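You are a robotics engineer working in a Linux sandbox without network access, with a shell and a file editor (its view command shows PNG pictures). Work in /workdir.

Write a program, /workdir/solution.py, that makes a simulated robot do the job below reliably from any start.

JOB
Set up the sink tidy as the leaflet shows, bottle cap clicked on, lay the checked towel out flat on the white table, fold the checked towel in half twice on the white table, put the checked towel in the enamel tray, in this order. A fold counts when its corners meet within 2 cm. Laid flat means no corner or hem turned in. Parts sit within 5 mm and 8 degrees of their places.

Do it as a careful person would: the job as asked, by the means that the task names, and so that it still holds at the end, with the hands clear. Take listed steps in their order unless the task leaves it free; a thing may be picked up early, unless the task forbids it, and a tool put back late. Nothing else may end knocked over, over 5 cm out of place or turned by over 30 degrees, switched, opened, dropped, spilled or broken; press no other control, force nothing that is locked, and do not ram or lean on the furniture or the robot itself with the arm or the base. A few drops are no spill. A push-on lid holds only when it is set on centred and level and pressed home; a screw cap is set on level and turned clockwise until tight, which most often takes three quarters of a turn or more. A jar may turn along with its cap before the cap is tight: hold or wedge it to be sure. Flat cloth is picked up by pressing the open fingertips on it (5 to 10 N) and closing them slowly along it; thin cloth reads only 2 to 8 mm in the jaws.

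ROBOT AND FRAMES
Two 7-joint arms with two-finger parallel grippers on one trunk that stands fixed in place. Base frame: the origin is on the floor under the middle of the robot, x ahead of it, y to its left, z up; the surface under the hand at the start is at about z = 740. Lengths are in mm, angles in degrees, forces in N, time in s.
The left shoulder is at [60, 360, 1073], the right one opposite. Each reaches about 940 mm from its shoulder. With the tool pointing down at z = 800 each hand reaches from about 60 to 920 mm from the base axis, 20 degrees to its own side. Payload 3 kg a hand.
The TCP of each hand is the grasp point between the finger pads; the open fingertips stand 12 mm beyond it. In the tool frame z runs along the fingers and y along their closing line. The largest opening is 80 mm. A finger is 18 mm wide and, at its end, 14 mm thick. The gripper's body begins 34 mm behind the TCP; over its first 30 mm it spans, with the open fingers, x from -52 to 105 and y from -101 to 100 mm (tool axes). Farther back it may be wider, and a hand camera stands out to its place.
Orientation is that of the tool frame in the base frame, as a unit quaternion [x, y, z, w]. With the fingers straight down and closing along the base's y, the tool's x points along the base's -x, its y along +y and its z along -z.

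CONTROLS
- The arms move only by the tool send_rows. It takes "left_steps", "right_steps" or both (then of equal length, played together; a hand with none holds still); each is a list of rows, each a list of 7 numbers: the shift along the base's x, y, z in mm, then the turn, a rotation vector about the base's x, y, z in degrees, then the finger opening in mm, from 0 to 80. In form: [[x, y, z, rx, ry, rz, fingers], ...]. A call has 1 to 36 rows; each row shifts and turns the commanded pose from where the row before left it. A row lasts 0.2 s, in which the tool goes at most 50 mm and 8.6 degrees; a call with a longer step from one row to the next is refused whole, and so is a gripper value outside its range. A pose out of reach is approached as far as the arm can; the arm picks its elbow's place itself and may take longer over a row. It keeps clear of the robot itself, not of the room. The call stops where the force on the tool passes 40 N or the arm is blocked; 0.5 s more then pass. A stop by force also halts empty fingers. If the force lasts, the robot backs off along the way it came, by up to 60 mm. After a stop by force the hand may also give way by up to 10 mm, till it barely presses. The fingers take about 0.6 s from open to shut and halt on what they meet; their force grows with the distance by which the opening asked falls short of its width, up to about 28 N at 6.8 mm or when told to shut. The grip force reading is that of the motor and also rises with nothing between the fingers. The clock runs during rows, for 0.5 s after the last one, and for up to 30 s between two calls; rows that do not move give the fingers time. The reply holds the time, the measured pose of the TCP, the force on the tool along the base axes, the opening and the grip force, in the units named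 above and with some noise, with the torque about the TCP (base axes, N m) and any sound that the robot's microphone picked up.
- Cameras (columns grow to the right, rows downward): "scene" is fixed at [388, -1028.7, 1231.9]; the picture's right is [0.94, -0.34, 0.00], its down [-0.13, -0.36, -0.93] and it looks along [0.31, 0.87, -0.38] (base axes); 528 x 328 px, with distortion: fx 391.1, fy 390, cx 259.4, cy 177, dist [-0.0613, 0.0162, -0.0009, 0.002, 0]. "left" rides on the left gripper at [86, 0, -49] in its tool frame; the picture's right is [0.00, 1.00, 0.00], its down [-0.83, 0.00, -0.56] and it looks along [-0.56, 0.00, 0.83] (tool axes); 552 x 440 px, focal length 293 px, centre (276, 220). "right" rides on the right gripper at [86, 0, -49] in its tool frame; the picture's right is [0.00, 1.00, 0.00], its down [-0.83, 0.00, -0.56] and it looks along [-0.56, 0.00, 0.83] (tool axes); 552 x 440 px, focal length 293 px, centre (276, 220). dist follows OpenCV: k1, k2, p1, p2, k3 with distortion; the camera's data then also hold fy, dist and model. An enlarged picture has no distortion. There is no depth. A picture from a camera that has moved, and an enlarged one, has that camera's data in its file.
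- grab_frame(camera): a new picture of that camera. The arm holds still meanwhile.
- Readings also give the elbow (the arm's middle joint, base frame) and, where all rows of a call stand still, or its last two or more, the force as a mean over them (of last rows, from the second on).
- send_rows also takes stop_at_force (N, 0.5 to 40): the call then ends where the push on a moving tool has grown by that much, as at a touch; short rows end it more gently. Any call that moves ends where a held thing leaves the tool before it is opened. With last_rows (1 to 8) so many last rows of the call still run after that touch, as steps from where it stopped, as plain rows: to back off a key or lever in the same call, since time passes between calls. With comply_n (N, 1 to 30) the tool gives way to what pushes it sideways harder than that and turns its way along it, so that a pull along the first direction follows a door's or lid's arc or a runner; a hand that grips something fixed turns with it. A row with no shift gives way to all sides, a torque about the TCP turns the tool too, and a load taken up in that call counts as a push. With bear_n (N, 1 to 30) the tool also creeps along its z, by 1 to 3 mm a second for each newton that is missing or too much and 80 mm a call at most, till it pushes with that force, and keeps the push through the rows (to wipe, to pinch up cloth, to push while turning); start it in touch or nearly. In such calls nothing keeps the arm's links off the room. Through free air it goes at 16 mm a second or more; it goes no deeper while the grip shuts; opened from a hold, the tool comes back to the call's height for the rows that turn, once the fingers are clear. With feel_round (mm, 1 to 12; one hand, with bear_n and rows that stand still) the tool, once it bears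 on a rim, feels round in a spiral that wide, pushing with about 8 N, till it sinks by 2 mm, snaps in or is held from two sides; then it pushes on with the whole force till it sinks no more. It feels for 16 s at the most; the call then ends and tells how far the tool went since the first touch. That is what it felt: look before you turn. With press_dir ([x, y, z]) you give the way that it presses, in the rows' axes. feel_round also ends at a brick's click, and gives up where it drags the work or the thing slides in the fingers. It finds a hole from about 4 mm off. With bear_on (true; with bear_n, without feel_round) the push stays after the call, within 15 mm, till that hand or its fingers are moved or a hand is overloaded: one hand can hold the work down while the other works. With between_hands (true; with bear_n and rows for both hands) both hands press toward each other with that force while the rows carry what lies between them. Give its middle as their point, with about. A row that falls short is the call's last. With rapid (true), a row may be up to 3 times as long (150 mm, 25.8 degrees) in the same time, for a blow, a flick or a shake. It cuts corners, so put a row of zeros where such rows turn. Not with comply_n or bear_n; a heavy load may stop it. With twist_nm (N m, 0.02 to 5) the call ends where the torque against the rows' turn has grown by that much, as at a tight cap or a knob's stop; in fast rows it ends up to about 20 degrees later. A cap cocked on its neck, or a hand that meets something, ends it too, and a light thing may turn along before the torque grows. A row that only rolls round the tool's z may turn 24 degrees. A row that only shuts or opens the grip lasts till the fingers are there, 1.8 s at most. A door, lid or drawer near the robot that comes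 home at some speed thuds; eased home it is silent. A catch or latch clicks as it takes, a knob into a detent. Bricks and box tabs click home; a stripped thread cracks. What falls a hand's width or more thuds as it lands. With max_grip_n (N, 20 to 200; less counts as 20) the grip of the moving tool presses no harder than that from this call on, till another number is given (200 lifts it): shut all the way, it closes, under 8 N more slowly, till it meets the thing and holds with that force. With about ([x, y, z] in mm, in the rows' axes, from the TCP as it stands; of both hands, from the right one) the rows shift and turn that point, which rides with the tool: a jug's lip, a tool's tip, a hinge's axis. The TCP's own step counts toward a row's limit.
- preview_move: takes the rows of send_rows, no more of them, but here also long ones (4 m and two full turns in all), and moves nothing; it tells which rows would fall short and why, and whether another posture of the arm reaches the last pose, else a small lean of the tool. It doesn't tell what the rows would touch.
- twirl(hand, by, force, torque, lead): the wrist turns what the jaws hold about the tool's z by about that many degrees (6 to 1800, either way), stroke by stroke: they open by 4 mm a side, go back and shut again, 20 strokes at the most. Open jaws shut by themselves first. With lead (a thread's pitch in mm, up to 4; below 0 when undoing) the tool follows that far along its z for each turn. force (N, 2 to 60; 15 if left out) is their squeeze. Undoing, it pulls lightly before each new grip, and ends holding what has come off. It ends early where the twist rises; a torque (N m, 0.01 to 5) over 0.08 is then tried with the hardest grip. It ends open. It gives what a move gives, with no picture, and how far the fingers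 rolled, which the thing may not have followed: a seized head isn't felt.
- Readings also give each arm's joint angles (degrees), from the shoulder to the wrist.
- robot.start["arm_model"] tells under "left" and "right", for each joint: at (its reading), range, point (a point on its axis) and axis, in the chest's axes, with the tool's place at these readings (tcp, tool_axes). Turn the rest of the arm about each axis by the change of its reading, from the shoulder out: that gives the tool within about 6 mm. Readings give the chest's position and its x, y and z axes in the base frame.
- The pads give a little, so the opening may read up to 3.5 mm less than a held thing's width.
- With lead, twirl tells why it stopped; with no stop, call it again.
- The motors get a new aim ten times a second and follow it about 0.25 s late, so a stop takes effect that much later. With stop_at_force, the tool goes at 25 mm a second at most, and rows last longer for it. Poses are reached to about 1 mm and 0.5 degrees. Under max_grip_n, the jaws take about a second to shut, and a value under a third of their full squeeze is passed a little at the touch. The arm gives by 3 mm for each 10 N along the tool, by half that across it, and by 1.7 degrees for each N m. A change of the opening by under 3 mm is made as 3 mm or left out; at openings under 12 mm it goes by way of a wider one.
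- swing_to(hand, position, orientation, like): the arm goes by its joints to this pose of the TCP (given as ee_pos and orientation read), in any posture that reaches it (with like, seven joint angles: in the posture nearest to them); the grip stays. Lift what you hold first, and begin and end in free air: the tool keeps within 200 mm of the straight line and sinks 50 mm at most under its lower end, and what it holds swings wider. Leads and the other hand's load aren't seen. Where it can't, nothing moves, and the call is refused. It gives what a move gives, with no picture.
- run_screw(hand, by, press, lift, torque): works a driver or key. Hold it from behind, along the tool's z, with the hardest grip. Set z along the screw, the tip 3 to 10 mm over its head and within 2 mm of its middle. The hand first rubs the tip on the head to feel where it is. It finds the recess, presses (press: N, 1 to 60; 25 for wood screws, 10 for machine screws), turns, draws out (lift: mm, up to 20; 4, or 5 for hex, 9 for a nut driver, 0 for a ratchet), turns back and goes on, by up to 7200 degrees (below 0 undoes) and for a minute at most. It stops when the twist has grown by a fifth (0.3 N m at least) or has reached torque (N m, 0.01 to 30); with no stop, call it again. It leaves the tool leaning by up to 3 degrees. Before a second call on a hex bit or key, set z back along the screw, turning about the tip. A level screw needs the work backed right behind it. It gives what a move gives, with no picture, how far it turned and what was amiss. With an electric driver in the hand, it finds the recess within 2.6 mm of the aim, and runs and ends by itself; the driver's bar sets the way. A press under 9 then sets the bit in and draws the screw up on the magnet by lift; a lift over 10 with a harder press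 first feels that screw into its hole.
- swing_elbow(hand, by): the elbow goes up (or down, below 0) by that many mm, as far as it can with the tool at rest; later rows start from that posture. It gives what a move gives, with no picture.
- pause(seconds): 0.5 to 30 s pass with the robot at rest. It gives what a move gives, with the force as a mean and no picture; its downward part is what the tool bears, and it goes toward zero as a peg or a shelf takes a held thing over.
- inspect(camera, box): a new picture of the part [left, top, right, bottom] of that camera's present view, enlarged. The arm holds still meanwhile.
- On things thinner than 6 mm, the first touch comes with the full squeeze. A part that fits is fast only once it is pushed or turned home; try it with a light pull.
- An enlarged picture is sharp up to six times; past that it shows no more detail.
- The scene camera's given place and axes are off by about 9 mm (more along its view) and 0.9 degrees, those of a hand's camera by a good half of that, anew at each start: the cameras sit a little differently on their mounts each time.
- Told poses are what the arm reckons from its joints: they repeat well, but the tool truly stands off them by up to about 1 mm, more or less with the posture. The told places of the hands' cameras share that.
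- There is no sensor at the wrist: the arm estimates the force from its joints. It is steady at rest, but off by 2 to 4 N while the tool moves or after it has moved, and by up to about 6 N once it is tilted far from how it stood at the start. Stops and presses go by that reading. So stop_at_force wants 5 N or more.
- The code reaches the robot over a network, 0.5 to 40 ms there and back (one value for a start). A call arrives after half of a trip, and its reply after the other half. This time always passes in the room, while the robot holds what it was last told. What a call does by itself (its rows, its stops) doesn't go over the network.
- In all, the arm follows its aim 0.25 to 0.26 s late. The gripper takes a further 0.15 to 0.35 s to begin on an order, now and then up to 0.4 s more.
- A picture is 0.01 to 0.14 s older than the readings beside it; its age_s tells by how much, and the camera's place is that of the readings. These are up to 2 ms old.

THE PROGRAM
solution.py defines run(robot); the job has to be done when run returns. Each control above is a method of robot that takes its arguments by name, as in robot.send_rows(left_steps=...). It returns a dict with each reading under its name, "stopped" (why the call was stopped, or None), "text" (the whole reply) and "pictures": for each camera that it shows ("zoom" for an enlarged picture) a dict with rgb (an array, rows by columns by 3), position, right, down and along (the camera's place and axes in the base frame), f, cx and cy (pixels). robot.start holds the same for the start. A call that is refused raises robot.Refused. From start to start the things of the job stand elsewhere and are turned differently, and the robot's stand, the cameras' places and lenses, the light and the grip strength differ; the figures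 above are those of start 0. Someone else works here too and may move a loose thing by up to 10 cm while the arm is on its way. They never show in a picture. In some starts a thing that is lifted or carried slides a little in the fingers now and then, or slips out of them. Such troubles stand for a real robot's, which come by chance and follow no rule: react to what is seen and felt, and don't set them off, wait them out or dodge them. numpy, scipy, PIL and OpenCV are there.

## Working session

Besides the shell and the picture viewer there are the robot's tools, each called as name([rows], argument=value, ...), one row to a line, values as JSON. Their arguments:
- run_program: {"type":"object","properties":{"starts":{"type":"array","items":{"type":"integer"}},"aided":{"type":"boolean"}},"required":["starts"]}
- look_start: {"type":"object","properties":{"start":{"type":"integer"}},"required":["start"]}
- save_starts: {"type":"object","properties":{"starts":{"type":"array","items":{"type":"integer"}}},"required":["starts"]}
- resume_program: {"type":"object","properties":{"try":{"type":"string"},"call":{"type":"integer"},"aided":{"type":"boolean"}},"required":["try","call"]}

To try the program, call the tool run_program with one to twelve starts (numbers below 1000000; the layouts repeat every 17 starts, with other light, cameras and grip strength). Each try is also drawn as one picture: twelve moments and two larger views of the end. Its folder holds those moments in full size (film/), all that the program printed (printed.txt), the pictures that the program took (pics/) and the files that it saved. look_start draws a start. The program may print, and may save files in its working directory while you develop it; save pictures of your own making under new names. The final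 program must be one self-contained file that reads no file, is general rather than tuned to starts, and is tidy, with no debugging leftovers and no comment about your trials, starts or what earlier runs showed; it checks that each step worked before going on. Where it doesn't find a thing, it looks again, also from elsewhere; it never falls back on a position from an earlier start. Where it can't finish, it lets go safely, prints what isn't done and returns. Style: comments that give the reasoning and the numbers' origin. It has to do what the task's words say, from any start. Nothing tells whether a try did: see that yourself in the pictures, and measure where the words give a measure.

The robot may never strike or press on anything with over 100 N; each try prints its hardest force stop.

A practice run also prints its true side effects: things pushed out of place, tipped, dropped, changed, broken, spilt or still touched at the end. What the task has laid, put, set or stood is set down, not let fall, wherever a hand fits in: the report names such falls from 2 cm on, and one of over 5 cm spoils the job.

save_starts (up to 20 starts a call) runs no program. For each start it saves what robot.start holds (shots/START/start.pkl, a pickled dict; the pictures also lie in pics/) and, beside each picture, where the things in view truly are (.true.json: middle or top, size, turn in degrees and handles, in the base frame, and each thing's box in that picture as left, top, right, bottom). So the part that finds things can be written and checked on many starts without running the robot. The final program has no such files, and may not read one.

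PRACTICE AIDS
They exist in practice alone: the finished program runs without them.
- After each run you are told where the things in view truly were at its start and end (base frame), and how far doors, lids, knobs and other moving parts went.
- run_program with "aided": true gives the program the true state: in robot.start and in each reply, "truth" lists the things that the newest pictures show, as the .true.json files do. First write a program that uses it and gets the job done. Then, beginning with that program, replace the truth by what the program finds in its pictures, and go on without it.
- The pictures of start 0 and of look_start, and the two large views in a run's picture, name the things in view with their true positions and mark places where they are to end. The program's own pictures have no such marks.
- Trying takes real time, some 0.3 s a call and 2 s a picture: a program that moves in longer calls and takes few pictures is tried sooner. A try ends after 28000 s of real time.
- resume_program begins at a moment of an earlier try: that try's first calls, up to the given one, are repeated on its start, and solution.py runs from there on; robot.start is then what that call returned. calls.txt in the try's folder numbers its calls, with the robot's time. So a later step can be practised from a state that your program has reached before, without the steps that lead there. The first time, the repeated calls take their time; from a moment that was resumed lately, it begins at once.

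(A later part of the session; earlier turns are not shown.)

```bash
cd /workdir && cat src/a_head.py src/b_rig.py src/z_dbg.py; cat dev/mk.sh dev/ed.py; ls dev
```

```text
"""Sets up the sink tidy as its leaflet shows, lays the checked towel flat, folds it twice and puts it in the tray.

Everything is found with the two hand cameras. Colours tell roughly where a thing is; the outline of its known shape
is then fitted to the edges in several pictures, which gives its place to a fraction of a millimetre. The same fit
tells how each camera really sits on its hand.

The right hand puts the parts into the tidy and looks at each one afterward. A part that was moved or has slipped is
sought anew, and stood up if it has fallen. Both hands spread the towel and make the first fold, with the table's
front edge to flatten it. The left hand makes the second fold and draws the towel into the tray, which is slid
alongside for that and then back to its place. After each step the towel is looked at and measured.

Lengths are in mm, angles in degrees and forces in N, in the base frame. The robot's sizes and limits come from its
description and its arm model; those of the things are measured. A hand's pose is (x, y, z, yaw, pitch, roll), counted
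from fingers that point straight down and close along y.
"""
import itertools

import cv2
import numpy as np
from scipy import ndimage
from scipy.optimize import least_squares
from scipy.spatial.transform import Rotation

TABLE = 740.0
HANDS = ('left', 'right')
SHOULDER = {'left': np.array([60.0, 360.0]), 'right': np.array([60.0, -360.0])}
SHOULDER_HEIGHT = 1073.0
FINGERS_DOWN = Rotation.from_quat([0, 1, 0, 0])
UP = np.array([0, 0, 1.0, 0, 0, 0])  # added to a pose or a place
CAMERA_AT = np.array([86.0, 0.0, -49.0])  # in the tool frame
CAMERA_AXES = np.array([[0, 1, 0], [-0.8255, 0, -0.5644], [-0.5644, 0, 0.8255]]).T  # right, down, along


class GiveUp(Exception):
    """A step could not be done."""


def heading(degrees):
    return np.array([np.cos(np.radians(degrees)), np.sin(np.radians(degrees))])


def bearing(vector):
    return np.degrees(np.arctan2(vector[1], vector[0]))


def wrap(angle, middle=0.0, period=360.0):
    """The angle, changed by whole periods to lie nearest to middle."""
    return (angle - middle + period / 2) % period - period / 2 + middle


def unit(vector):
    return vector / np.linalg.norm(vector)


def pose(xy, z, yaw, pitch=0.0, roll=0.0):
    return np.array([xy[0], xy[1], z, yaw, pitch, roll], float)


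def at_height(at, z):
    return np.r_[at[:2], z, at[3:]]


def attitude(at):
    return Rotation.from_euler('ZYX', at[3:], degrees=True) * FINGERS_DOWN


# ---- Moving the robot ----

class Rig:
    """The robot, with the newest readings and the pose each hand was last told."""

    def __init__(self, robot):
        self.robot = robot
        self.state = dict(robot.start)
        self.aim = {hand: self.measured(hand) for hand in HANDS}
        self.grip = {hand: min(80.0, self.width(hand)) for hand in HANDS}
        self.heard = ''

    def call(self, name, **arguments):
        reply = getattr(self.robot, name)(**arguments)
        self.state.update(reply)
        self.heard += reply.get('heard') or ''
        if reply.get('heard'): log('   HEARD', reply['heard'])  #D
        return reply

    def measured(self, hand):
        at = np.array(self.state[hand + '_ee_pos'], float)
        turn = Rotation.from_quat(self.state[hand + '_orientation']) * FINGERS_DOWN.inv()
        yaw, pitch, roll = turn.as_euler('ZYX', degrees=True)
        return pose(at, at[2], wrap(yaw, middle_yaw(hand, at)), pitch, roll)

    def force(self, hand):
        return np.array(self.state[hand + '_wrist_force'], float)

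    def width(self, hand):
        return self.state[hand + '_grip_width']

    def rows(self, legs, turn_step=8.2):
        """Rows along straight legs; a leg is a dict of goals by hand, with its step in mm a row. The usual steps stay
        just inside a row's limits of 50 mm and 8.6 degrees."""
        hands = [hand for hand in HANDS if any(hand in leg for leg in legs)]
        at = {hand: self.aim[hand] for hand in hands}
        rows = {hand: [] for hand in hands}
        for leg in legs:
            way = {hand: leg.get(hand, at[hand]) - at[hand] for hand in hands}
            count = max(max(np.linalg.norm(w[:3]) / leg.get('step', 45), np.abs(w[3:]).sum() / turn_step, 1)
                        for w in way.values())
            count = int(np.ceil(count))
            for hand in hands:
                for _ in range(count):
                    goal = at[hand] + way[hand] / count
                    turn = (attitude(goal) * attitude(at[hand]).inv()).as_rotvec(degrees=True)
                    rows[hand].append([float(v) for v in (*(goal - at[hand])[:3], *turn, self.grip[hand])])
                    at[hand] = goal
        for hand in hands:  # the arm follows late, and is to be at rest when the call returns
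            rows[hand].append([0.0] * 6 + [self.grip[hand]])
        return rows, at

    def move(self, *legs, **options):
        """Runs the legs, 36 rows to a call; returns why the motion ended early, or None. A hand that has come within
        a few mm of its goal is counted as there, so that the readings' small errors do not add up."""
        rows, goals = self.rows(legs)
        stopped = None
        for first in range(0, len(next(iter(rows.values()))), 36):
            steps = {hand + '_steps': rows[hand][first:first + 36] for hand in rows}
            reply = self.call('send_rows', **steps, **options)
            stopped = reply['stopped'] or ('short' if 'short by' in reply['text'] else None)
            if stopped == 'short': log('   SHORT', np.round(list(goals.values())).tolist(), [l[:10] + l[62:150] for l in reply['text'].split('\n') if 'short' in l])  #D
            elif stopped and 'as was asked' not in stopped: log('   STOP', stopped[:90], np.round([self.measured(h) for h in goals]).tolist())  #D
            if stopped:
                break
        misses = {hand: np.linalg.norm(self.measured(hand)[:3] - goal[:3]) for hand, goal in goals.items()}
        if stopped == 'short' and max(misses.values()) < 10:
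            stopped = None
        for hand, goal in goals.items():
            self.aim[hand] = goal if misses[hand] < 6 and not stopped else self.measured(hand)
        return stopped

    def reaches(self, hand, poses):
        """Whether the arm could go through the poses; nothing moves."""
        rows = self.rows([{hand: at, 'step': 200} for at in poses], 40)[0][hand]
        try:
            text = self.robot.preview_move(**{hand + '_steps': rows})['text']
        except self.robot.Refused:
            return False
        log('   preview', len(rows), text[:200].replace('\n', ' '))  #D
        return 'short by' not in text

    def go(self, hand, goal, step=45, **options):
        return self.move({hand: goal, 'step': step}, **options)

    def shifted(self, hands, by, step=45):
        return {**{hand: self.aim[hand] + np.r_[by, 0, 0, 0] for hand in hands}, 'step': step}

    def shift(self, hands, by, step=45, **options):
        return self.move(self.shifted(hands, by, step), **options)

    def trim(self, hand):
        """A pose is reached only to a mm or two and half a degree, but the readings show what is missing."""
        goal = self.aim[hand]
        was = (self.measured(hand) - goal)[[0, 1, 4, 5]].round(1)  #D
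        for _ in range(2):
            miss = (self.measured(hand) - goal) * [1, 1, 0, 0, 1, 1]
            if np.linalg.norm(miss[:2]) > 0.4 or np.linalg.norm(miss[4:]) > 0.2:
                self.aim[hand] = goal + miss
                self.go(hand, goal)
        log('   trim', was, (self.measured(hand) - goal)[[0, 1, 4, 5]].round(1))  #D

    def swing(self, hand, goal):
        """Goes by the joints, to the posture with the elbow on top; tells whether there was a way."""
        try:
            self.call('swing_to', hand=hand, position=goal[:3].tolist(), like=upright_joints(hand, goal).tolist(),
                      orientation=attitude(goal).as_quat().tolist())
        except self.robot.Refused:
            log('   swing refused', hand, np.round(goal).tolist())  #D
            return False
        self.aim[hand] = goal if np.linalg.norm(self.measured(hand)[:3] - goal[:3]) < 6 else self.measured(hand)
        return True

    def unwind(self, hand):
        """Long runs of rows let the elbow drift sideways, toward the joints' stops; this sets it upright."""
        drift = np.array(self.state[hand + '_joint angles']) - upright_joints(hand, self.aim[hand])
        if np.abs(drift[[0, 2]]).max() > 22:
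            self.swing(hand, self.aim[hand])

    def jaws(self, hands, opening, **options):
        self.grip.update({hand: float(opening) for hand in hands})
        steps = {hand + '_steps': [[0.0] * 6 + [float(opening)]] for hand in hands}
        return self.call('send_rows', **steps, **options)['stopped']

    def jaws_one_sided(self, hand, opening, still, pace):
        """Works the jaws by pace mm a row while the hand follows, so that the finger on the side still stays where
        it is. The gripper answers about a row later than the arm, so one of them is given a row's start."""
        first = self.grip[hand]
        count = int(np.ceil(abs(opening - first) / pace))
        shares = np.clip(np.arange(count + 4) / count, 0, 1)
        later = np.r_[0, shares[:-1]]
        moves, widths = (shares, later) if opening < first else (later, shares)
        way = (first - opening) / 2 * still
        steps = [[*map(float, share * way), 0.0, 0.0, 0.0, 0.0, float(first + width * (opening - first))]
                 for share, width in zip(np.diff(moves), widths[1:])]
        stopped = self.call('send_rows', **{hand + '_steps': steps}, max_grip_n=200)['stopped']
        if stopped: log('   STOP one-sided', stopped[:90])  #D
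        self.aim[hand] = self.measured(hand) if stopped else self.aim[hand] + np.r_[way, 0, 0, 0, 0]
        self.grip[hand] = float(opening)
        if stopped:  # a wad that collapses in the jaws is taken for a loss, and ends the call
            self.jaws([hand], opening)


def middle_yaw(hand, xy):
    """The yaw at the middle of the last joint's range (-209 to 119 degrees)."""
    return bearing(xy[:2] - SHOULDER[hand]) + (45 if hand == 'right' else -45)


def wrist_of(hand, at):
    """The wrist from the shoulder. By the arm model it lies 210 mm behind the TCP and 88 mm to the near side."""
    axis = attitude(at).apply([0, 0, 1])
    arm = at[:3] - 210 * axis - np.r_[SHOULDER[hand], SHOULDER_HEIGHT]
    return arm - 88 * unit(arm - (arm @ axis) * axis)


def upright_joints(hand, at):
    """Roughly the joint angles for a pose with the elbow on top. By the arm model the links are 327 and 393 mm long,
    and their cranks add 14.6 and 26.8 degrees to the readings."""
    wrist = wrist_of(hand, at)
    span = np.clip(np.linalg.norm(wrist), 220, 715)
    shoulder = (np.degrees(np.arccos(wrist[2] / np.linalg.norm(wrist)))
                - np.degrees(np.arccos((327 ** 2 + span ** 2 - 393 ** 2) / (2 * 327 * span))) - 14.6)
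    elbow = 26.8 + np.degrees(np.arccos((span ** 2 - 327 ** 2 - 393 ** 2) / (2 * 327 * 393)))
    lean = at[4] * np.cos(np.radians(at[3] - bearing(wrist)))
    mirror = 1 if hand == 'right' else -1
    return np.array([mirror * bearing(wrist), shoulder, 0, elbow, 0, 180 - shoulder - elbow + lean,
                     mirror * (bearing(wrist) - at[3])])


import pickle
NAMES = {'tidy': 'sink tidy', 'sponge': 'dish sponge', 'cup': 'brush cup', 'brush': 'pot brush', 'bottle': 'soap bottle', 'cap': 'bottle cap', 'tray': 'enamel tray', 'leaflet': 'sink tidy leaflet'}
def log(*a):
    with open('log.txt', 'a') as f: print(*a, file=f)
class Dbg:
    n = 0
TRUTH = {}; W = {}
import sys
def caller(skip=('look', 'orbit', 'overview', 'far_views', 'keep', 'report', 'caller', '<listcomp>', '<genexpr>')):
    fr = sys._getframe(1)
    while fr.f_code.co_name in skip: fr = fr.f_back
    n = fr.f_locals.get('name')
    return fr.f_code.co_name + ('_' + n if isinstance(n, str) else '')
def keep(rig, picture, name=None):
    Dbg.n += 1
    truth(rig); name = name or caller()
    pickle.dump({'pic': picture, 'truth': rig.state.get('truth'), 'state': {k: v for k, v in rig.state.items() if k not in ('pictures', 'arm_model')}}, open(f'{Dbg.n:03d}_{name}.pkl', 'wb'))
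def snap(rig, cam, name='snap'):
    keep(rig, rig.call('grab_frame', camera=cam)['pictures'][cam], name)
def truth(rig):
    TRUTH.update({t['name']: t for t in rig.state.get('truth') or []})
    for k, n in NAMES.items():
        if n in TRUTH:
            t = TRUTH[n]; p = np.array([*t['centre'][:2], t['foot_top_z'][0], t['yaw'], 0, 0], float)
            if k == 'leaflet': p[:2] -= 96 * heading(p[3] + 90)
            W[k] = p
    return TRUTH
def tw(rig, tag=''):
    t = truth(rig).get('checked towel')
    if not t: log(f"  [{rig.state['time_s']:.0f}] {tag}"); return None
    c = np.array(t['own_corners'])
    log(f"  [{rig.state['time_s']:.0f}] towel {tag}", c.round().astype(int).tolist(), t['top_z'], t['lies_open'], 'sides', sides(c), 'spread', spread4(c), 'w', rig.width('left'), rig.width('right'))
    return c
def sides(t): return [round(np.linalg.norm(t[i] - t[i - 1])) for i in (1, 2, 3, 0)]
def spread4(t): return round(max(np.linalg.norm(a - b) for a in t for b in t))
def T(self, tag, cam='left'):
    if TRUTH: snap(self.rig, cam, tag); tw(self.rig, tag)
def report(self):
    tag = caller(); t = tw(self.rig, tag); c = self.cloth
    if c.area: log('   cloth', c.area, c.checks, c.whole, c.size.round(), round(c.turn), [c.corner(*s).astype(int).tolist() for s in ((-1, -1), (1, -1), (1, 1), (-1, 1))])
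    if t is None: return
    if tag == 'fold_first': print('F1', (t[1] - t[0])[:2].astype(int), (t[2] - t[3])[:2].astype(int), end='; ')
    if tag in ('fold_second', 'load', 'put_in_tray'): print(tag[-4:], spread4(t), (t - t[1])[[0, 2, 3], :2].astype(int).tolist(), end='; ')
def rel(self, tag):
    if 'checked towel' in TRUTH:
        t = np.array(TRUTH['checked towel']['own_corners']); log('   rel', tag, (t - t[1])[2:].astype(int).tolist())
def tray_truth(self):
    if 'tray' in W: log('   tray', W['tray'].round().tolist(), self.room.things['tray'].round().tolist())
def say(rig, tag, hands=HANDS):
    log(f"[{rig.state['time_s']:.0f}] {tag}:", '; '.join(f"{h[0]} p={rig.measured(h)[:3].round(1).tolist()} F={rig.force(h).tolist()} w={rig.width(h)}" for h in hands))
def errors(room, *names):
    log('   err', *[f"{n} {np.r_[(to_base(p, middle_of(n))[:2] - (TRUTH[NAMES[n]]['centre'][:2] if n != 'leaflet' else W[n][:2])), wrap(p[3] - W[n][3], 0, 180 if n == 'tray' else 360) if n not in ('cup', 'cap', 'brush') else 0].round(1).tolist()}" + (f" rest {p[4:]} true {TRUTH[NAMES[n]]['tilt']}" if p[4:].any() or TRUTH[NAMES[n]]['tilt'] > 5 else '') for n, p in room.things.items() if n in W and (not names or n in names)])
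def seated(rig, name):
    if name not in W: return ''
    return 'true', (to_own(W['tidy'], W[name][:3]) - SEATS[name]).round(1).tolist(), round(wrap(W[name][3] - W['tidy'][3])), TRUTH[NAMES[name]]['tilt']
#!/bin/bash
cd /workdir; F=""; for a in "$@"; do F="$F dev/$a.py"; done; cat src/[a-y]*.py src/z_dbg.py $F > solution.py; python3 -m py_compile solution.py; date
def sub(f, a, b):
    s = open(f).read(); assert s.count(a) == 1, (f, a, s.count(a)); open(f, 'w').write(s.replace(a, b))
def between(f, a, b, new):
    s = open(f).read(); i = s.index(a); j = s.index(b, i) if b else len(s); open(f, 'w').write(s[:i] + new + s[j:])
base.py
cl.py
cl2.py
clear.py
crop.py
drop.py
e1.py
e2.py
e3.py
e4.py
e5.py
e55.py
e56.py
e6.py
e7.py
e8.py
e9.py
ed.py
f1.py
f2.py
f3.py
f4.py
g1.py
h0.py
h1.py
h2.py
h3.py
info055.py
k0.py
k1.py
k2.py
k3.py
k4.py
last.sh
lay2.py
layouts.py
ld.py
lib.py
m0.py
m1.py
mk.sh
mont.py
n1.py
n2.py
o1.py
o2.py
o2r.py
o3.py
o3r.py
p1.py
p2.py
pk.py
pm.py
q1.py
r.py
release.py
res.sh
rs.py
s1.py
s2.py
sim0.py
t1.py
u1.py
u2.py
u3.py
u4.py
undef.py
v.py
v1.py
v2.py
w.py
w1.py
w2.py
w3.py
x1.py
x10.py
x11.py
x12.py
x2.py
x3.py
x4.py
x5.py
x6.py
x7.py
x8.py
x9.py
```

```bash
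cd /workdir && cat dev/ld.py; cat dev/s1.py; cat dev/s2.py; cat dev/v.py; cat src/c2_view.py | head -90
```

```text
# resume harness for loading
def resumed(robot):
    room = Room(robot); rig = room.rig; t = rig.state['time_s']
    s, stage = min(((s, k) for s in INFO for k in range(4)), key=lambda p: abs(INFO[p[0]]['joints'][p[1]] - t))
    info = INFO[s]; TRUTH.update(info['truth']); truth(rig)
    room.things = {k: v.copy() for k, v in W.items()}; room.front = TRUTH['white table']['top'][0] - 365
    room.mount = {h: np.array(info[h]) for h in HANDS}
    return room, Towel(room), s, stage
def corners(): return np.array(TRUTH['checked towel']['own_corners'])
def cross_load(self, inset, opening, force):
    rig = self.rig; start, ahead, left = self.packet; tray = self.room.things['tray']
    length = 250 + self.cloth.edge(start + 250 * left, left)
    at = lambda xy, z, step: {'left': leaned('left', pose(xy, z, bearing(left) - 180)), 'step': step}
    hold = self.cloth.spot_along(start + length * left, left, opening, inset)
    spot = {'left': at(hold, stacked(0), 0)['left']}
    self.hover(spot, opening); self.bear(spot, force, 4)
    rig.jaws(['left'], 0, max_grip_n=20); w = [rig.width('left')]; T(self, 'shut')
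    rig.move(at(hold + 5 * left, 790, 10), max_grip_n=200); w.append(rig.width('left')); T(self, 'lifted')
    end = tray[:2] + (length / 2 - inset + 12) * left
    self.carry(at(hold + 25 * left, 806, 10), at(end - 60 * left, 806, 16), at(end, 776, 10)); w.append(rig.width('left'))
    rig.jaws(['left'], 30)
    self.rise(['left'], (*(12 * left), 4))
    self.overview(tray[:2], (270, 360), 5)
    return w
def run(robot):
    room, towel, s, stage = resumed(robot); rig = room.rig
    T(towel, 'before'); 
    c = corners(); b = c - c[1]
    towel.overview(c[1, :2] + [88, 128], (230, 320), 4); c = corners(); b = c - c[1]; cl = towel.cloth
    towel.packet = (cl.corner(-1, -1) + 84 * cl.ahead, cl.ahead, cl.left)
    w = cross_load(towel, *V)
    c = corners(); a = c - c[1]
    print(s, V, w, 'before', spread4(b), 'after', spread4(a), 'shift', (a - b)[[0, 2, 3]].astype(int).tolist())
V = (7, 40, 9)
def line_load(self, inner, opening, force, roll, lane=0, layers=2):
    rig = self.rig; start, ahead, left = self.packet; tray = self.room.things['tray']
    start = start + lane * ahead
    length = 250 + self.cloth.edge(start + 250 * left, left)
    at = lambda xy, z, step: {'left': leaned('left', pose(xy, z, bearing(ahead))), 'step': step}
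    hold = start + (length - inner) * left
    spot = {'left': at(hold + opening / 2 * left, stacked(0), 0)['left'] - np.r_[np.zeros(5), roll]}
    self.hover(spot, opening); self.bear(spot, force, layers); T(self, 'borne')
    rig.jaws_one_sided('left', 0, -left, 6); w = [rig.width('left')]; T(self, 'shut')
    rig.move(at(hold + 5 * left, 790, 10)); w.append(rig.width('left')); T(self, 'lifted')
    end = tray[:2] + lane * ahead + (length / 2 - inner + 20) * left
    self.carry(at(hold + 25 * left, 806, 10)); T(self, 'high')
    self.carry(at(end - 60 * left, 806, 16), at(end, 776, 10)); w.append(rig.width('left'))
    rig.jaws(['left'], 30)
    self.rise(['left'], (*(12 * left), 4))
    self.overview(tray[:2], (270, 360), 5)
    return w
cross_load = line_load
import glob,re,ast,numpy as np,sys
for d in sorted(glob.glob('runs/0[3-9]*_start*')):
    if d[5:8] < (sys.argv[1] if len(sys.argv)>1 else '030'): continue
    try: L=open(d+'/log.txt').read().split('\n')
    except: continue
    idx=[i for i,l in enumerate(L) if 'tube' in l]
    if not idx: continue
    def cor(l):
        m=re.search(r'(\[\[.*?\]\])',l); return np.array(ast.literal_eval(m.group(1))) if m else None
    b=[cor(l) for l in L[:idx[0]] if 'towel' in l and cor(l) is not None]
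    a=[cor(l) for l in L[idx[-1]:] if 'towel' in l and cor(l) is not None]
    if not a or not b: continue
    b=b[-1]; a=a[0]
    info=[l.strip() for l in L[idx[0]-1:idx[-1]+3] if re.search('tube|dragged|bear',l)]
    rb=(b-b[1])[[0,2,3]]; ra=(a-a[1])[[0,2,3]]
    print(d[5:],'dy',(ra-rb)[:,1].tolist(),'dx',(ra-rb)[:,0].tolist(),'|',' '.join(info)[:110])
import glob,re,ast,numpy as np,sys
rows=[]
for d in sorted(glob.glob('runs/0[4-9]*_start*')):
    if d[5:8] < (sys.argv[1] if len(sys.argv)>1 else '049'): continue
    try: L=open(d+'/log.txt').read().split('\n')
    except: continue
    def cor(l):
        m=re.search(r'(\[\[.*?\]\])',l); return np.array(ast.literal_eval(m.group(1))) if m else None
    idx=[i for i,l in enumerate(L) if l.startswith('   rel') and 'opened' in l]
    if not idx: continue
    i=idx[0]
    si=[k for k,l in enumerate(L[:i]) if 'strip' in l and 'towel' not in l][-1]
    f1=[cor(l) for l in L[:si] if 'towel' in l and cor(l) is not None][-1]
    bear=[l.strip()[8:] for l in L[si:i] if 'bear' in l][:1]
    a=[cor(l) for l in L[i:] if re.search('towel (fold_second|fold2|folded)',l)]
    if not a: continue
    a=a[0]; r=(a-a[1]); w=re.search(r'\[[^\]]*\]',L[i]).group(0)
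    rows.append((ast.literal_eval(w)[0],f"{d[5:]:12} {w:18} {L[i].split(']')[1].split('opened')[0]:22} F1 {int((f1[2]-f1[3])[1]):3} c0 {r[0,1]:3} c3 {r[3,1]:4} c2 {r[2,1]:4} d {r[2,1]-r[3,1]:4} z {r[2,2]:3} x {r[[0,2,3],0].tolist()} {bear}"))
for _,l in sorted(rows): print(l)
def roll_load(self, inner, opening, roll, r, h0, h1, lane=0):
    rig = self.rig; start, ahead, left = self.packet; tray = self.room.things['tray']
    start = start + lane * ahead
    length = 250 + self.cloth.edge(start + 250 * left, left)
    at = lambda xy, z, step: {'left': leaned('left', pose(xy, z, bearing(ahead))), 'step': step}
    hold = start + (length - inner) * left
    def spot(back, z, step): return {'left': at(hold + (opening / 2 + back) * left, z, 0)['left'] - np.r_[np.zeros(5), roll], 'step': step}
    self.hover({'left': spot(r, 760, 0)['left']}, opening)
    rig.move(spot(r, 815, 45), spot(r, 785, 15), spot(r, stacked(0) + h0, 5)); T(self, 'touch')
    rig.move(spot(0, stacked(0) + h1, 3)); T(self, 'rolled')
    rig.move(spot(0, stacked(4) - 4.5, 2)); T(self, 'borne'); log('   force', rig.force('left'))
    rig.jaws_one_sided('left', 0, -left, 6); w = [rig.width('left')]; T(self, 'shut')
    rig.move(at(hold + 5 * left, 790, 10)); w.append(rig.width('left')); T(self, 'lifted')
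    end = tray[:2] + lane * ahead + (length / 2 - inner + 10) * left
    self.carry(at(hold + 25 * left, 806, 10), at(end - 60 * left, 806, 16), at(end, 776, 10)); w.append(rig.width('left'))
    rig.jaws(['left'], 30)
    self.rise(['left'], (*(12 * left), 4))
    self.overview(tray[:2], (270, 360), 5)
    return w
def run(robot):
    room, towel, s, stage = resumed(robot); rig = room.rig
    T(towel, 'before'); c = corners()
    towel.overview(c[1, :2] + [88, 128], (230, 320), 4); cl = towel.cloth
    towel.packet = (cl.corner(-1, -1) + 84 * cl.ahead, cl.ahead, cl.left)
    c = corners(); b = c - c[1]
    w = roll_load(towel, *V)
    c = corners(); a = c - c[1]
    print(s, V, w, 'before', spread4(b), 'after', spread4(a), 'shift', (a - b)[[0, 2, 3]].astype(int).tolist())
# ---- Pictures, and fitting shapes to them ----

def ramp(value, low, high):
    return np.clip((value - low) / (high - low), 0, 1)


def colour_maps(rgb, tone):
    """The brightest third of a picture is the white table, which cancels the light's strength and cast. The bounds
    lie midway between the things' measured colours. Brushed steel is grey like a shadow, but has a grain."""
    smooth = cv2.GaussianBlur(rgb, (0, 0), 0.6)
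    bright = smooth.sum(axis=2)
    white = np.median(smooth[bright >= np.percentile(bright, 70)], axis=0)
    red, green, blue = np.moveaxis(smooth / white, -1, 0)
    total = red + green + blue + 0.08
    warm, sunny = np.log((red + 0.04) / (green + 0.04)), np.log((green + 0.04) / (blue + 0.04))
    yellow = ramp(sunny - 3.3 * warm, 0.05, 0.2) * ramp(warm, -0.12, 0) * ramp(green - blue, 0.1, 0.2)
    grey = ramp(np.abs(warm) + np.abs(sunny), 0.35, 0.2)
    grain = tone.mean(axis=2) - cv2.GaussianBlur(tone.mean(axis=2), (0, 0), 2)
    grain = cv2.GaussianBlur(np.abs(grain), (0, 0), 1.5)
    maps = {'red': np.minimum(red - green, 2 * (red - green - 2 * (green - blue))) / total,
            'wood': ramp(red - blue, 0.15, 0.25) * ramp(sunny - warm, -0.02, 0.06) * (1 - yellow),
            'yellow': yellow,
            'green': ramp(-warm, 0.12, 0.3) * ramp(sunny, 0.02, 0.12),
            'blue': ramp(-warm, 0.02, 0.07) * ramp(-sunny, 0.03, 0.09),
            'black': ramp(total / 3, 0.45, 0.3) * grey,
            'steel': ramp(grain - np.median(grain), 0.004, 0.03) * cv2.erode(grey, np.ones((5, 5), np.uint8)),
            'white': np.minimum(total / 3, 1)}
    maps['foam'] = np.maximum(maps['yellow'], maps['green'])
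    return {name: values.astype(np.float32) for name, values in maps.items()}


class View:
    """A picture of a hand's camera."""

    def __init__(self, picture, opening, mount):
        self.rgb = picture['rgb'].astype(np.float32)
        self.focal, self.centre = picture['f'], np.array([picture['cx'], picture['cy']]) - 0.5
        self.told_eye = np.array(picture['position'], float)
        self.told_axes = np.array([picture['right'], picture['down'], picture['along']], float).T
        self.tone = np.log(cv2.GaussianBlur(self.rgb, (0, 0), 0.7) + 40)
        self.colours = {}
        self.correct(mount)
        self.free = self.outside_fingers(opening)

    def correct(self, mount):
        """The mount is the camera's true shift (mm) and turn (degrees) from its told place, in its own axes."""
        self.eye = self.told_eye + self.told_axes @ mount[:3]
        self.axes = self.told_axes @ Rotation.from_rotvec(mount[3:], degrees=True).as_matrix()

    def project(self, points):
        seen = (points - self.eye) @ self.axes
        return seen[..., :2] / np.maximum(seen[..., 2:], 1) * self.focal + self.centre

    def outside_fingers(self, opening):
        """A map that is 1 where the hand's own fingers do not cover the picture."""
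        free = np.ones(self.rgb.shape[:2], np.float32)
        free[:3] = free[-3:] = free[:, :3] = free[:, -3:] = 0
        for side in (-1, 1):
            finger = np.vstack([grid([-11, 11], side * (opening / 2 + np.array([-1.5, 17])), [13, -12]),
                                grid([-14, 14], side * (opening / 2 + np.array([6, 42])), [-36])])
            hull = self.project(((finger - CAMERA_AT) @ CAMERA_AXES) @ self.told_axes.T + self.told_eye)
            cv2.fillConvexPoly(free, cv2.convexHull(hull.astype(np.int32)), 0)
        return free

    def shows(self, points, things):
        """Which points are in the picture, and hidden neither by the fingers nor by the things, each of which is
        given with the margin by which a line of sight has to miss it."""
        shown = sample(self.free, self.project(points)[None])[0] > 0.99
        toward = self.eye - points
        toward /= np.linalg.norm(toward, axis=1, keepdims=True)
        sight = points[:, None] + toward[:, None] * np.arange(7, 150, 5)[:, None]
        for name, (place, margin) in things.items():
            shown &= distance_to(name, place, sight).min(axis=1) > margin
        return shown

    def colour(self, name):
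        """A map of how much each pixel has the named colour, with the table taken as white."""
        if not self.colours:
            self.colours = colour_maps(self.rgb, self.tone)
        return self.colours[name]

    def contrast(self, pixels, normals, brighter):
        """How sharply the colour changes across the normals; with brighter, only a change to a lighter one counts."""
        change = sample(self.tone, pixels + 0.6 * normals) - sample(self.tone, pixels - 0.6 * normals)
        return np.linalg.norm(np.maximum(change, 0) if brighter else change, axis=-1)


def sample(image, pixels):
    pixels = pixels.astype(np.float32)
    return cv2.remap(image, pixels[..., 0], pixels[..., 1], cv2.INTER_LINEAR)
```

```bash
cd /workdir && python3 dev/s1.py 040; echo; python3 dev/s2.py 052; grep -n "TRAY\|tray" src/c1_shapes.py | head
```

```text
043_start7 dy [0, -5, -9] dx [0, -7, -6] | bear 6 [[5.5, 7.3], [8.1, 7.3]] [753.0, 755.7] [260] towel tube [[423, -93, 743], [420, -88, 741], [455, 32, 7
053_start41 dy [0, 72, 61] dx [0, 7, 2] | tube 16 7.0 bear 8 [[5.8], [8.0]] [751.9] tube 22 3.8 dragged 1.8
053_start42 dy [1, 10, 2] dx [2, 4, 4] | bear 8 [[2.1], [5.3], [8.3]] [750.8] tube 16 5.6 dragged 2.0
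053_start43 dy [0, 10, 3] dx [1, 8, 8] | tube 16 5.6 dragged 2.0
053_start44 dy [1, 3, 4] dx [2, 3, 1] | bear 8 [[4.3], [6.7]] [751.9] tube 16 6.4 dragged 2.8
053_start45 dy [2, 4, 4] dx [1, 9, 6] | bear 8 [[7.1]] [753.0] tube 16 2.2 dragged 2.2
053_start46 dy [0, 2, -1] dx [1, 2, 3] | bear 8 [[4.8], [7.6]] [751.9] tube 16 4.5 dragged 1.9
053_start50 dy [-1, 7, 7] dx [3, 6, 3] | bear 8 [[3.2], [5.2], [7.9]] [750.8] tube 16 6.7 dragged 4.7
053_start51 dy [0, 8, -1] dx [2, 1, 3] | bear 8 [[8.3]] [753.0] tube 16 7.4 dragged 2.1
053_start52 dy [0, 5, -1] dx [1, 4, 5] | bear 8 [[4.4], [5.4], [7.5]] [750.8] tube 16 7.0 dragged 2.2
055_start66 dy [-1, 0, -1] dx [3, 4, 5] | bear 8 [[5.3], [7.3]] [751.9] tube 16 6.3 dragged 2.1
055_start67 dy [0, 3, 0] dx [2, 5, 4] | bear 8 [[5.6], [8.2]] [751.9] tube 16 4.2 dragged 2.1
055_start68 dy [-1, 18, 4] dx [1, -5, 3] | bear 8 [[7.9]] [753.0] tube 16 8.8 dragged 2.8
055_start69 dy [0, 2, 5] dx [2, 8, 4] | bear 8 [[4.6], [6.8]] [751.9] tube 16 6.3 dragged 2.3
055_start70 dy [1, 2, 1] dx [1, 1, 0] | bear 8 [[4.9], [6.8]] [751.9] tube 16 6.0 dragged 5.5
055_start71 dy [1, 8, 5] dx [2, 2, 3] | bear 8 [[6.1]] [753.0] tube 16 3.3 dragged 3.3
055_start72 dy [0, 8, 7] dx [1, 3, 0] | bear 8 [[4.0], [4.1], [7.7]] [750.8] tube 16 7.0 dragged 3.8
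055_start73 dy [1, 6, 5] dx [2, 3, 1] | bear 8 [[3.5], [5.7], [8.1]] [750.8] tube 16 3.9 dragged 3.5
055_start74 dy [0, 8, 0] dx [2, 6, 4] | bear 8 [[3.6], [5.6], [8.3]] [750.8] tube 16 7.8 dragged 2.2
055_start75 dy [0, 21, 2] dx [0, -7, 4] | bear 8 [[6.0]] [753.0] tube 16 9.0 dragged 2.0
055_start76 dy [1, 15, 3] dx [2, 3, 5] | bear 8 [[3.0], [4.8], [7.0]] [750.8] tube 16 7.8 bear 8 [[0.1], [2.4], [5.5], [10.1]] [749.7] tube 22 5.4 drag

055_start69  [3.1, 3.1, 3.1]     slack 2 aside 2       F1   4 c0  -3 c3   -8 c2   -1 d    7 z   6 x [3, -1, 2] ['[[4.7], [7.3], [9.1]] [749.1]']
053_start42  [3.2, 3.2, 3.2]     slack 2 aside 2       F1   6 c0  -5 c3  -10 c2   -6 d    4 z   7 x [1, -1, 0] ['[[10.1]] [751.3]']
053_start50  [3.4, 3.4, 3.6]     slack 3 aside 3       F1   8 c0  -7 c3   -8 c2   -5 d    3 z  10 x [2, -2, 1] ['[[10.9]] [751.3]']
055_start67  [3.4, 3.4, 3.4]     slack 6 aside 0       F1   6 c0  -6 c3  -11 c2    4 d   15 z  13 x [2, -3, -1] ['[[12.1]] [751.3]']
053_start46  [4.5, 3.8, 3.8]     slack 6 aside -0      F1   5 c0  -4 c3  -15 c2   -2 d   13 z   7 x [2, 5, 6] ['[[14.5]] [751.3]']
053_start44  [5.2, 4.8, 5.2]     slack 15 aside 1      F1   7 c0  -5 c3   -4 c2    1 d    5 z   7 x [3, 1, 0] ['[[7.3], [7.0], [9.5]] [749.1]']
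055_start74  [5.8, 5.5, 5.5]     slack 3 aside 3       F1   5 c0  -6 c3  -11 c2   -5 d    6 z   5 x [-1, -4, -2] ['[[5.5], [8.3]] [750.2]']
055_start66  [6.6, 3.1, 3.5]     slack 7 aside 1       F1   5 c0  -4 c3  -12 c2    4 d   16 z   5 x [2, 1, 0] ['[[8.9]] [751.3]']
053_start43  [6.9, 6.3, 6.3]     slack 20 aside 1      F1   7 c0  -5 c3  -19 c2  -11 d    8 z   8 x [3, 2, 3] ['[[3.5], [5.9], [8.7]] [749.1]']
053_start52  [7.0, 3.2, 3.2]     slack 6 aside 0       F1   4 c0  -4 c3  -15 c2   -3 d   12 z  11 x [2, 0, 1] ['[[9.0]] [751.3]']
055_start76  [7.1, 6.5, 6.5]     slack 2 aside -2      F1   6 c0  -6 c3    3 c2   12 d    9 z   9 x [0, 1, 3] ['[[13.8]] [751.3]']
055_start71  [10.7, 4.1, 4.1]    slack 5 aside 1       F1   7 c0  -7 c3   -5 c2    6 d   11 z  13 x [2, 4, 1] ['[[18.2]] [751.3]']
055_start70  [13.0, 7.3, 7.3]    slack 5 aside 1       F1   7 c0  -5 c3   -2 c2    0 d    2 z   5 x [4, 6, 4] ['[[1.5], [4.2], [6.8], [9.3]] [748.0]']
055_start72  [13.2, 3.2, 3.2]    slack 3 aside -1      F1   5 c0  -5 c3   -6 c2   -6 d    0 z   4 x [3, 4, 3] ['[[18.1]] [751.3]']
055_start73  [13.3, 3.1, 3.1]    slack 5 aside 0       F1   7 c0  -5 c3   -7 c2   -7 d    0 z  10 x [1, 4, -2] ['[[6.4], [6.8], [9.4]] [749.1]']
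055_start75  [13.7, 3.1, 3.1]    slack 5 aside 5       F1   4 c0  -3 c3   -2 c2    1 d    3 z   6 x [3, 5, 1] ['[[4.0], [7.7]] [750.2]']
053_start51  [14.0, 14.0, 14.0]  slack 10 aside 3      F1   7 c0  -5 c3  -15 c2  -11 d    4 z   3 x [2, -1, -4] ['[[9.1]] [751.3]']
055_start68  [14.0, 3.2, 3.6]    slack 4 aside 2       F1   9 c0  -6 c3   -1 c2   -3 d   -2 z   5 x [3, 7, 1] ['[[7.1], [10.2]] [750.2]']
053_start41  [15.0, 7.7, 7.3]    slack 5 aside 3       F1   6 c0  -5 c3  -33 c2  -12 d   21 z   5 x [4, 4, 7] ['[[4.6], [7.5], [10.2]] [749.1]']
053_start45  [15.4, 15.4, 15.4]  slack 9 aside 3       F1   5 c0  -4 c3  -13 c2   -5 d    8 z   8 x [2, -8, -4] ['[[1.6], [5.9], [8.7]] [749.1]']
10:BLOCKS = {'tidy': (156, 110, 32), 'sponge': (83, 22.4, 57), 'tray': (232, 316, 26)}
135:        rows = block_outline(BLOCKS[name], eye, 25 if name == 'tray' else 5)  # the tray's corners are rounded
```

```bash
cd /workdir && ls runs/055_start67/*.pkl | tail -22; cat dev/pk.py; cat dev/crop.py; tail -32 runs/055_start67/log.txt | cut -c1-250
```

```text
runs/055_start67/049_put_cap.pkl
runs/055_start67/050_is_seated_cap.pkl
runs/055_start67/051_seen.pkl
runs/055_start67/052_seen.pkl
runs/055_start67/053_run.pkl
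runs/055_start67/054_draw_out.pkl
runs/055_start67/055_spread.pkl
runs/055_start67/056_smooth.pkl
runs/055_start67/057_smooth.pkl
runs/055_start67/058_fold_first.pkl
runs/055_start67/059_right_end.pkl
runs/055_start67/060_shut.pkl
runs/055_start67/061_right_end.pkl
runs/055_start67/062_placed.pkl
runs/055_start67/063_opened.pkl
runs/055_start67/064_fold_second.pkl
runs/055_start67/065_seen.pkl
runs/055_start67/066_seen.pkl
runs/055_start67/067_load.pkl
runs/055_start67/068_seen.pkl
runs/055_start67/069_seen.pkl
runs/055_start67/070_put_in_tray.pkl
import sys,glob,pickle,cv2,numpy as np,os
# usage: pk.py cols scale glob...
cols=int(sys.argv[1]); sc=float(sys.argv[2]); ims=[]
for g in sys.argv[3:]:
  for f in sorted(glob.glob(g)):
    im=pickle.load(open(f,'rb'))['pic']['rgb'][:,:,::-1] if f.endswith('pkl') else cv2.imread(f)
    c=np.zeros((440,552,3),np.uint8); h,w=min(440,im.shape[0]),min(552,im.shape[1]); c[:h,:w]=im[:h,:w]
    c=cv2.resize(c,None,fx=sc,fy=sc,interpolation=cv2.INTER_AREA if sc<1 else cv2.INTER_CUBIC)
    cv2.putText(c,f.split('/')[1][4:]+' '+os.path.basename(f)[:-4],(5,14),0,0.45,(0,255,255),1); ims.append(c)
while len(ims)%cols: ims.append(ims[0]*0)
cv2.imwrite('tmp/a.png',np.vstack([np.hstack(ims[i:i+cols]) for i in range(0,len(ims),cols)]))
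import sys,glob,pickle,cv2,numpy as np,os
cols=int(sys.argv[1]); x0,y0,x1,y1=map(int,sys.argv[2].split(',')); sc=float(sys.argv[3]); ims=[]
for g in sys.argv[4:]:
  for f in sorted(glob.glob(g)):
    im=pickle.load(open(f,'rb'))['pic']['rgb'][y0:y1,x0:x1,::-1]
    c=cv2.resize(np.ascontiguousarray(im),None,fx=sc,fy=sc,interpolation=cv2.INTER_CUBIC)
    cv2.putText(c,f.split('/')[1][9:]+' '+os.path.basename(f)[4:-4],(5,14),0,0.5,(0,255,255),1); ims.append(c)
while len(ims)%cols: ims.append(ims[0]*0)
cv2.imwrite('tmp/a.png',np.vstack([np.hstack(ims[i:i+cols]) for i in range(0,len(ims),cols)]))
   flat? [353.0, 517.0, 350.0, 505.0] 96 181682
   bear 9 [[6.2, 7.6], [8.5, 7.4]] [750.5, 751.6]
   held [2.6, 2.6]
  [454] towel fold_first [[383, -160, 743], [381, -154, 741], [378, 363, 741], [375, 357, 742]] 756.0 0.52 sides [7, 517, 7, 517] spread 523 w 80.1 80.1
   cloth 91377 45 True [188. 532.] 1 [[386, -162], [559, -146], [551, 372], [381, 359]]
   size 1 [11. 17.]
   strip [ 469.92895661 -154.19421742] 0.5 515.0239917700527
   bear 10 [[12.1]] [751.3]
  [468] towel shut [[382, -156, 743], [380, -150, 741], [398, 350, 741], [399, 347, 751]] 769.0 0.48 sides [7, 500, 10, 503] spread 506 w 3.4 80.1
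  [480] towel placed [[378, -129, 743], [376, -123, 741], [388, -59, 748], [396, -49, 767]] 782.0 0.26 sides [7, 65, 23, 85] spread 85 w 3.4 80.1
  [483] towel opened [[379, -129, 743], [377, -123, 741], [379, -114, 758], [377, -137, 747]] 761.0 0.27 sides [7, 19, 26, 9] spread 26 w 30.4 80.1
   rel [3.4, 3.4, 3.4] slack 6 aside 0 opened [[2, 9, 17], [0, -14, 6]]
   bear 10 [[8.4]] [754.6]
  [521] towel fold_second [[377, -124, 742], [375, -118, 741], [372, -114, 754], [374, -129, 744]] 759.0 0.28 sides [6, 14, 18, 6] spread 18 w 80.1 80.1
   cloth 45921 24 True [184. 265.] 1 [[379, -129], [539, -133], [536, 127], [366, 127]]
   size 2 [7. 8.]
   confirm tray [-2.1, 0.3, -0.1] 0.96 0.33
   rim 2.9
   confirm tray [-2.7, -0.0, 1.0] 1.0 0.51
   tray [464.0, 340.0, 740.0, -179.0, 0.0, 0.0] [463.0, 337.0, 740.0, 182.0, 0.0, 0.0]
   bear 8 [[5.6], [8.2]] [751.9]
   tube 16 4.2
   dragged 2.1
  [572] towel load [[390, 222, 747], [386, 228, 745], [388, 235, 759], [389, 217, 749]] 762.0 0.27 sides [7, 16, 21, 5] spread 21 w 79.8 80.1
   cloth 46870 24 True [190. 281.] 6 [[393, 217], [560, 233], [533, 489], [351, 490]]
   confirm tray [-0.9, 8.6, -0.4] 1.0 0.29
   rim 2.9
   confirm tray [-3.5, -2.1, -0.0] 1.0 0.36
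   tray [504.0, 395.0, 740.0, -101.0, 0.0, 0.0] [506.0, 392.0, 740.0, 259.0, 0.0, 0.0]
  [594] towel put_in_tray [[612, 296, 747], [605, 294, 745], [600, 298, 759], [617, 295, 748]] 761.0 0.27 sides [8, 15, 20, 5] spread 20 w 80.1 80.1
   cloth 44306 24 True [266. 181.] -6 [[359, 317], [619, 295], [637, 465], [392, 482]]
   in tray [103. 136.]
```

```bash
cd /workdir && python3 dev/pk.py 3 1 'runs/055_start67/0*_shut.pkl' 'runs/055_start67/0*_opened.pkl' 'runs/055_start67/0*_fold_second.pkl' 'runs/055_start66/0*_shut.pkl' 'runs/055_start66/0*_opened.pkl' 'runs/055_start66/0*_fold_second.pkl' 'runs/055_start72/0*_shut.pkl' 'runs/055_start72/0*_opened.pkl' 'runs/055_start72/0*_fold_second.pkl'
```

```text
(no output)
```

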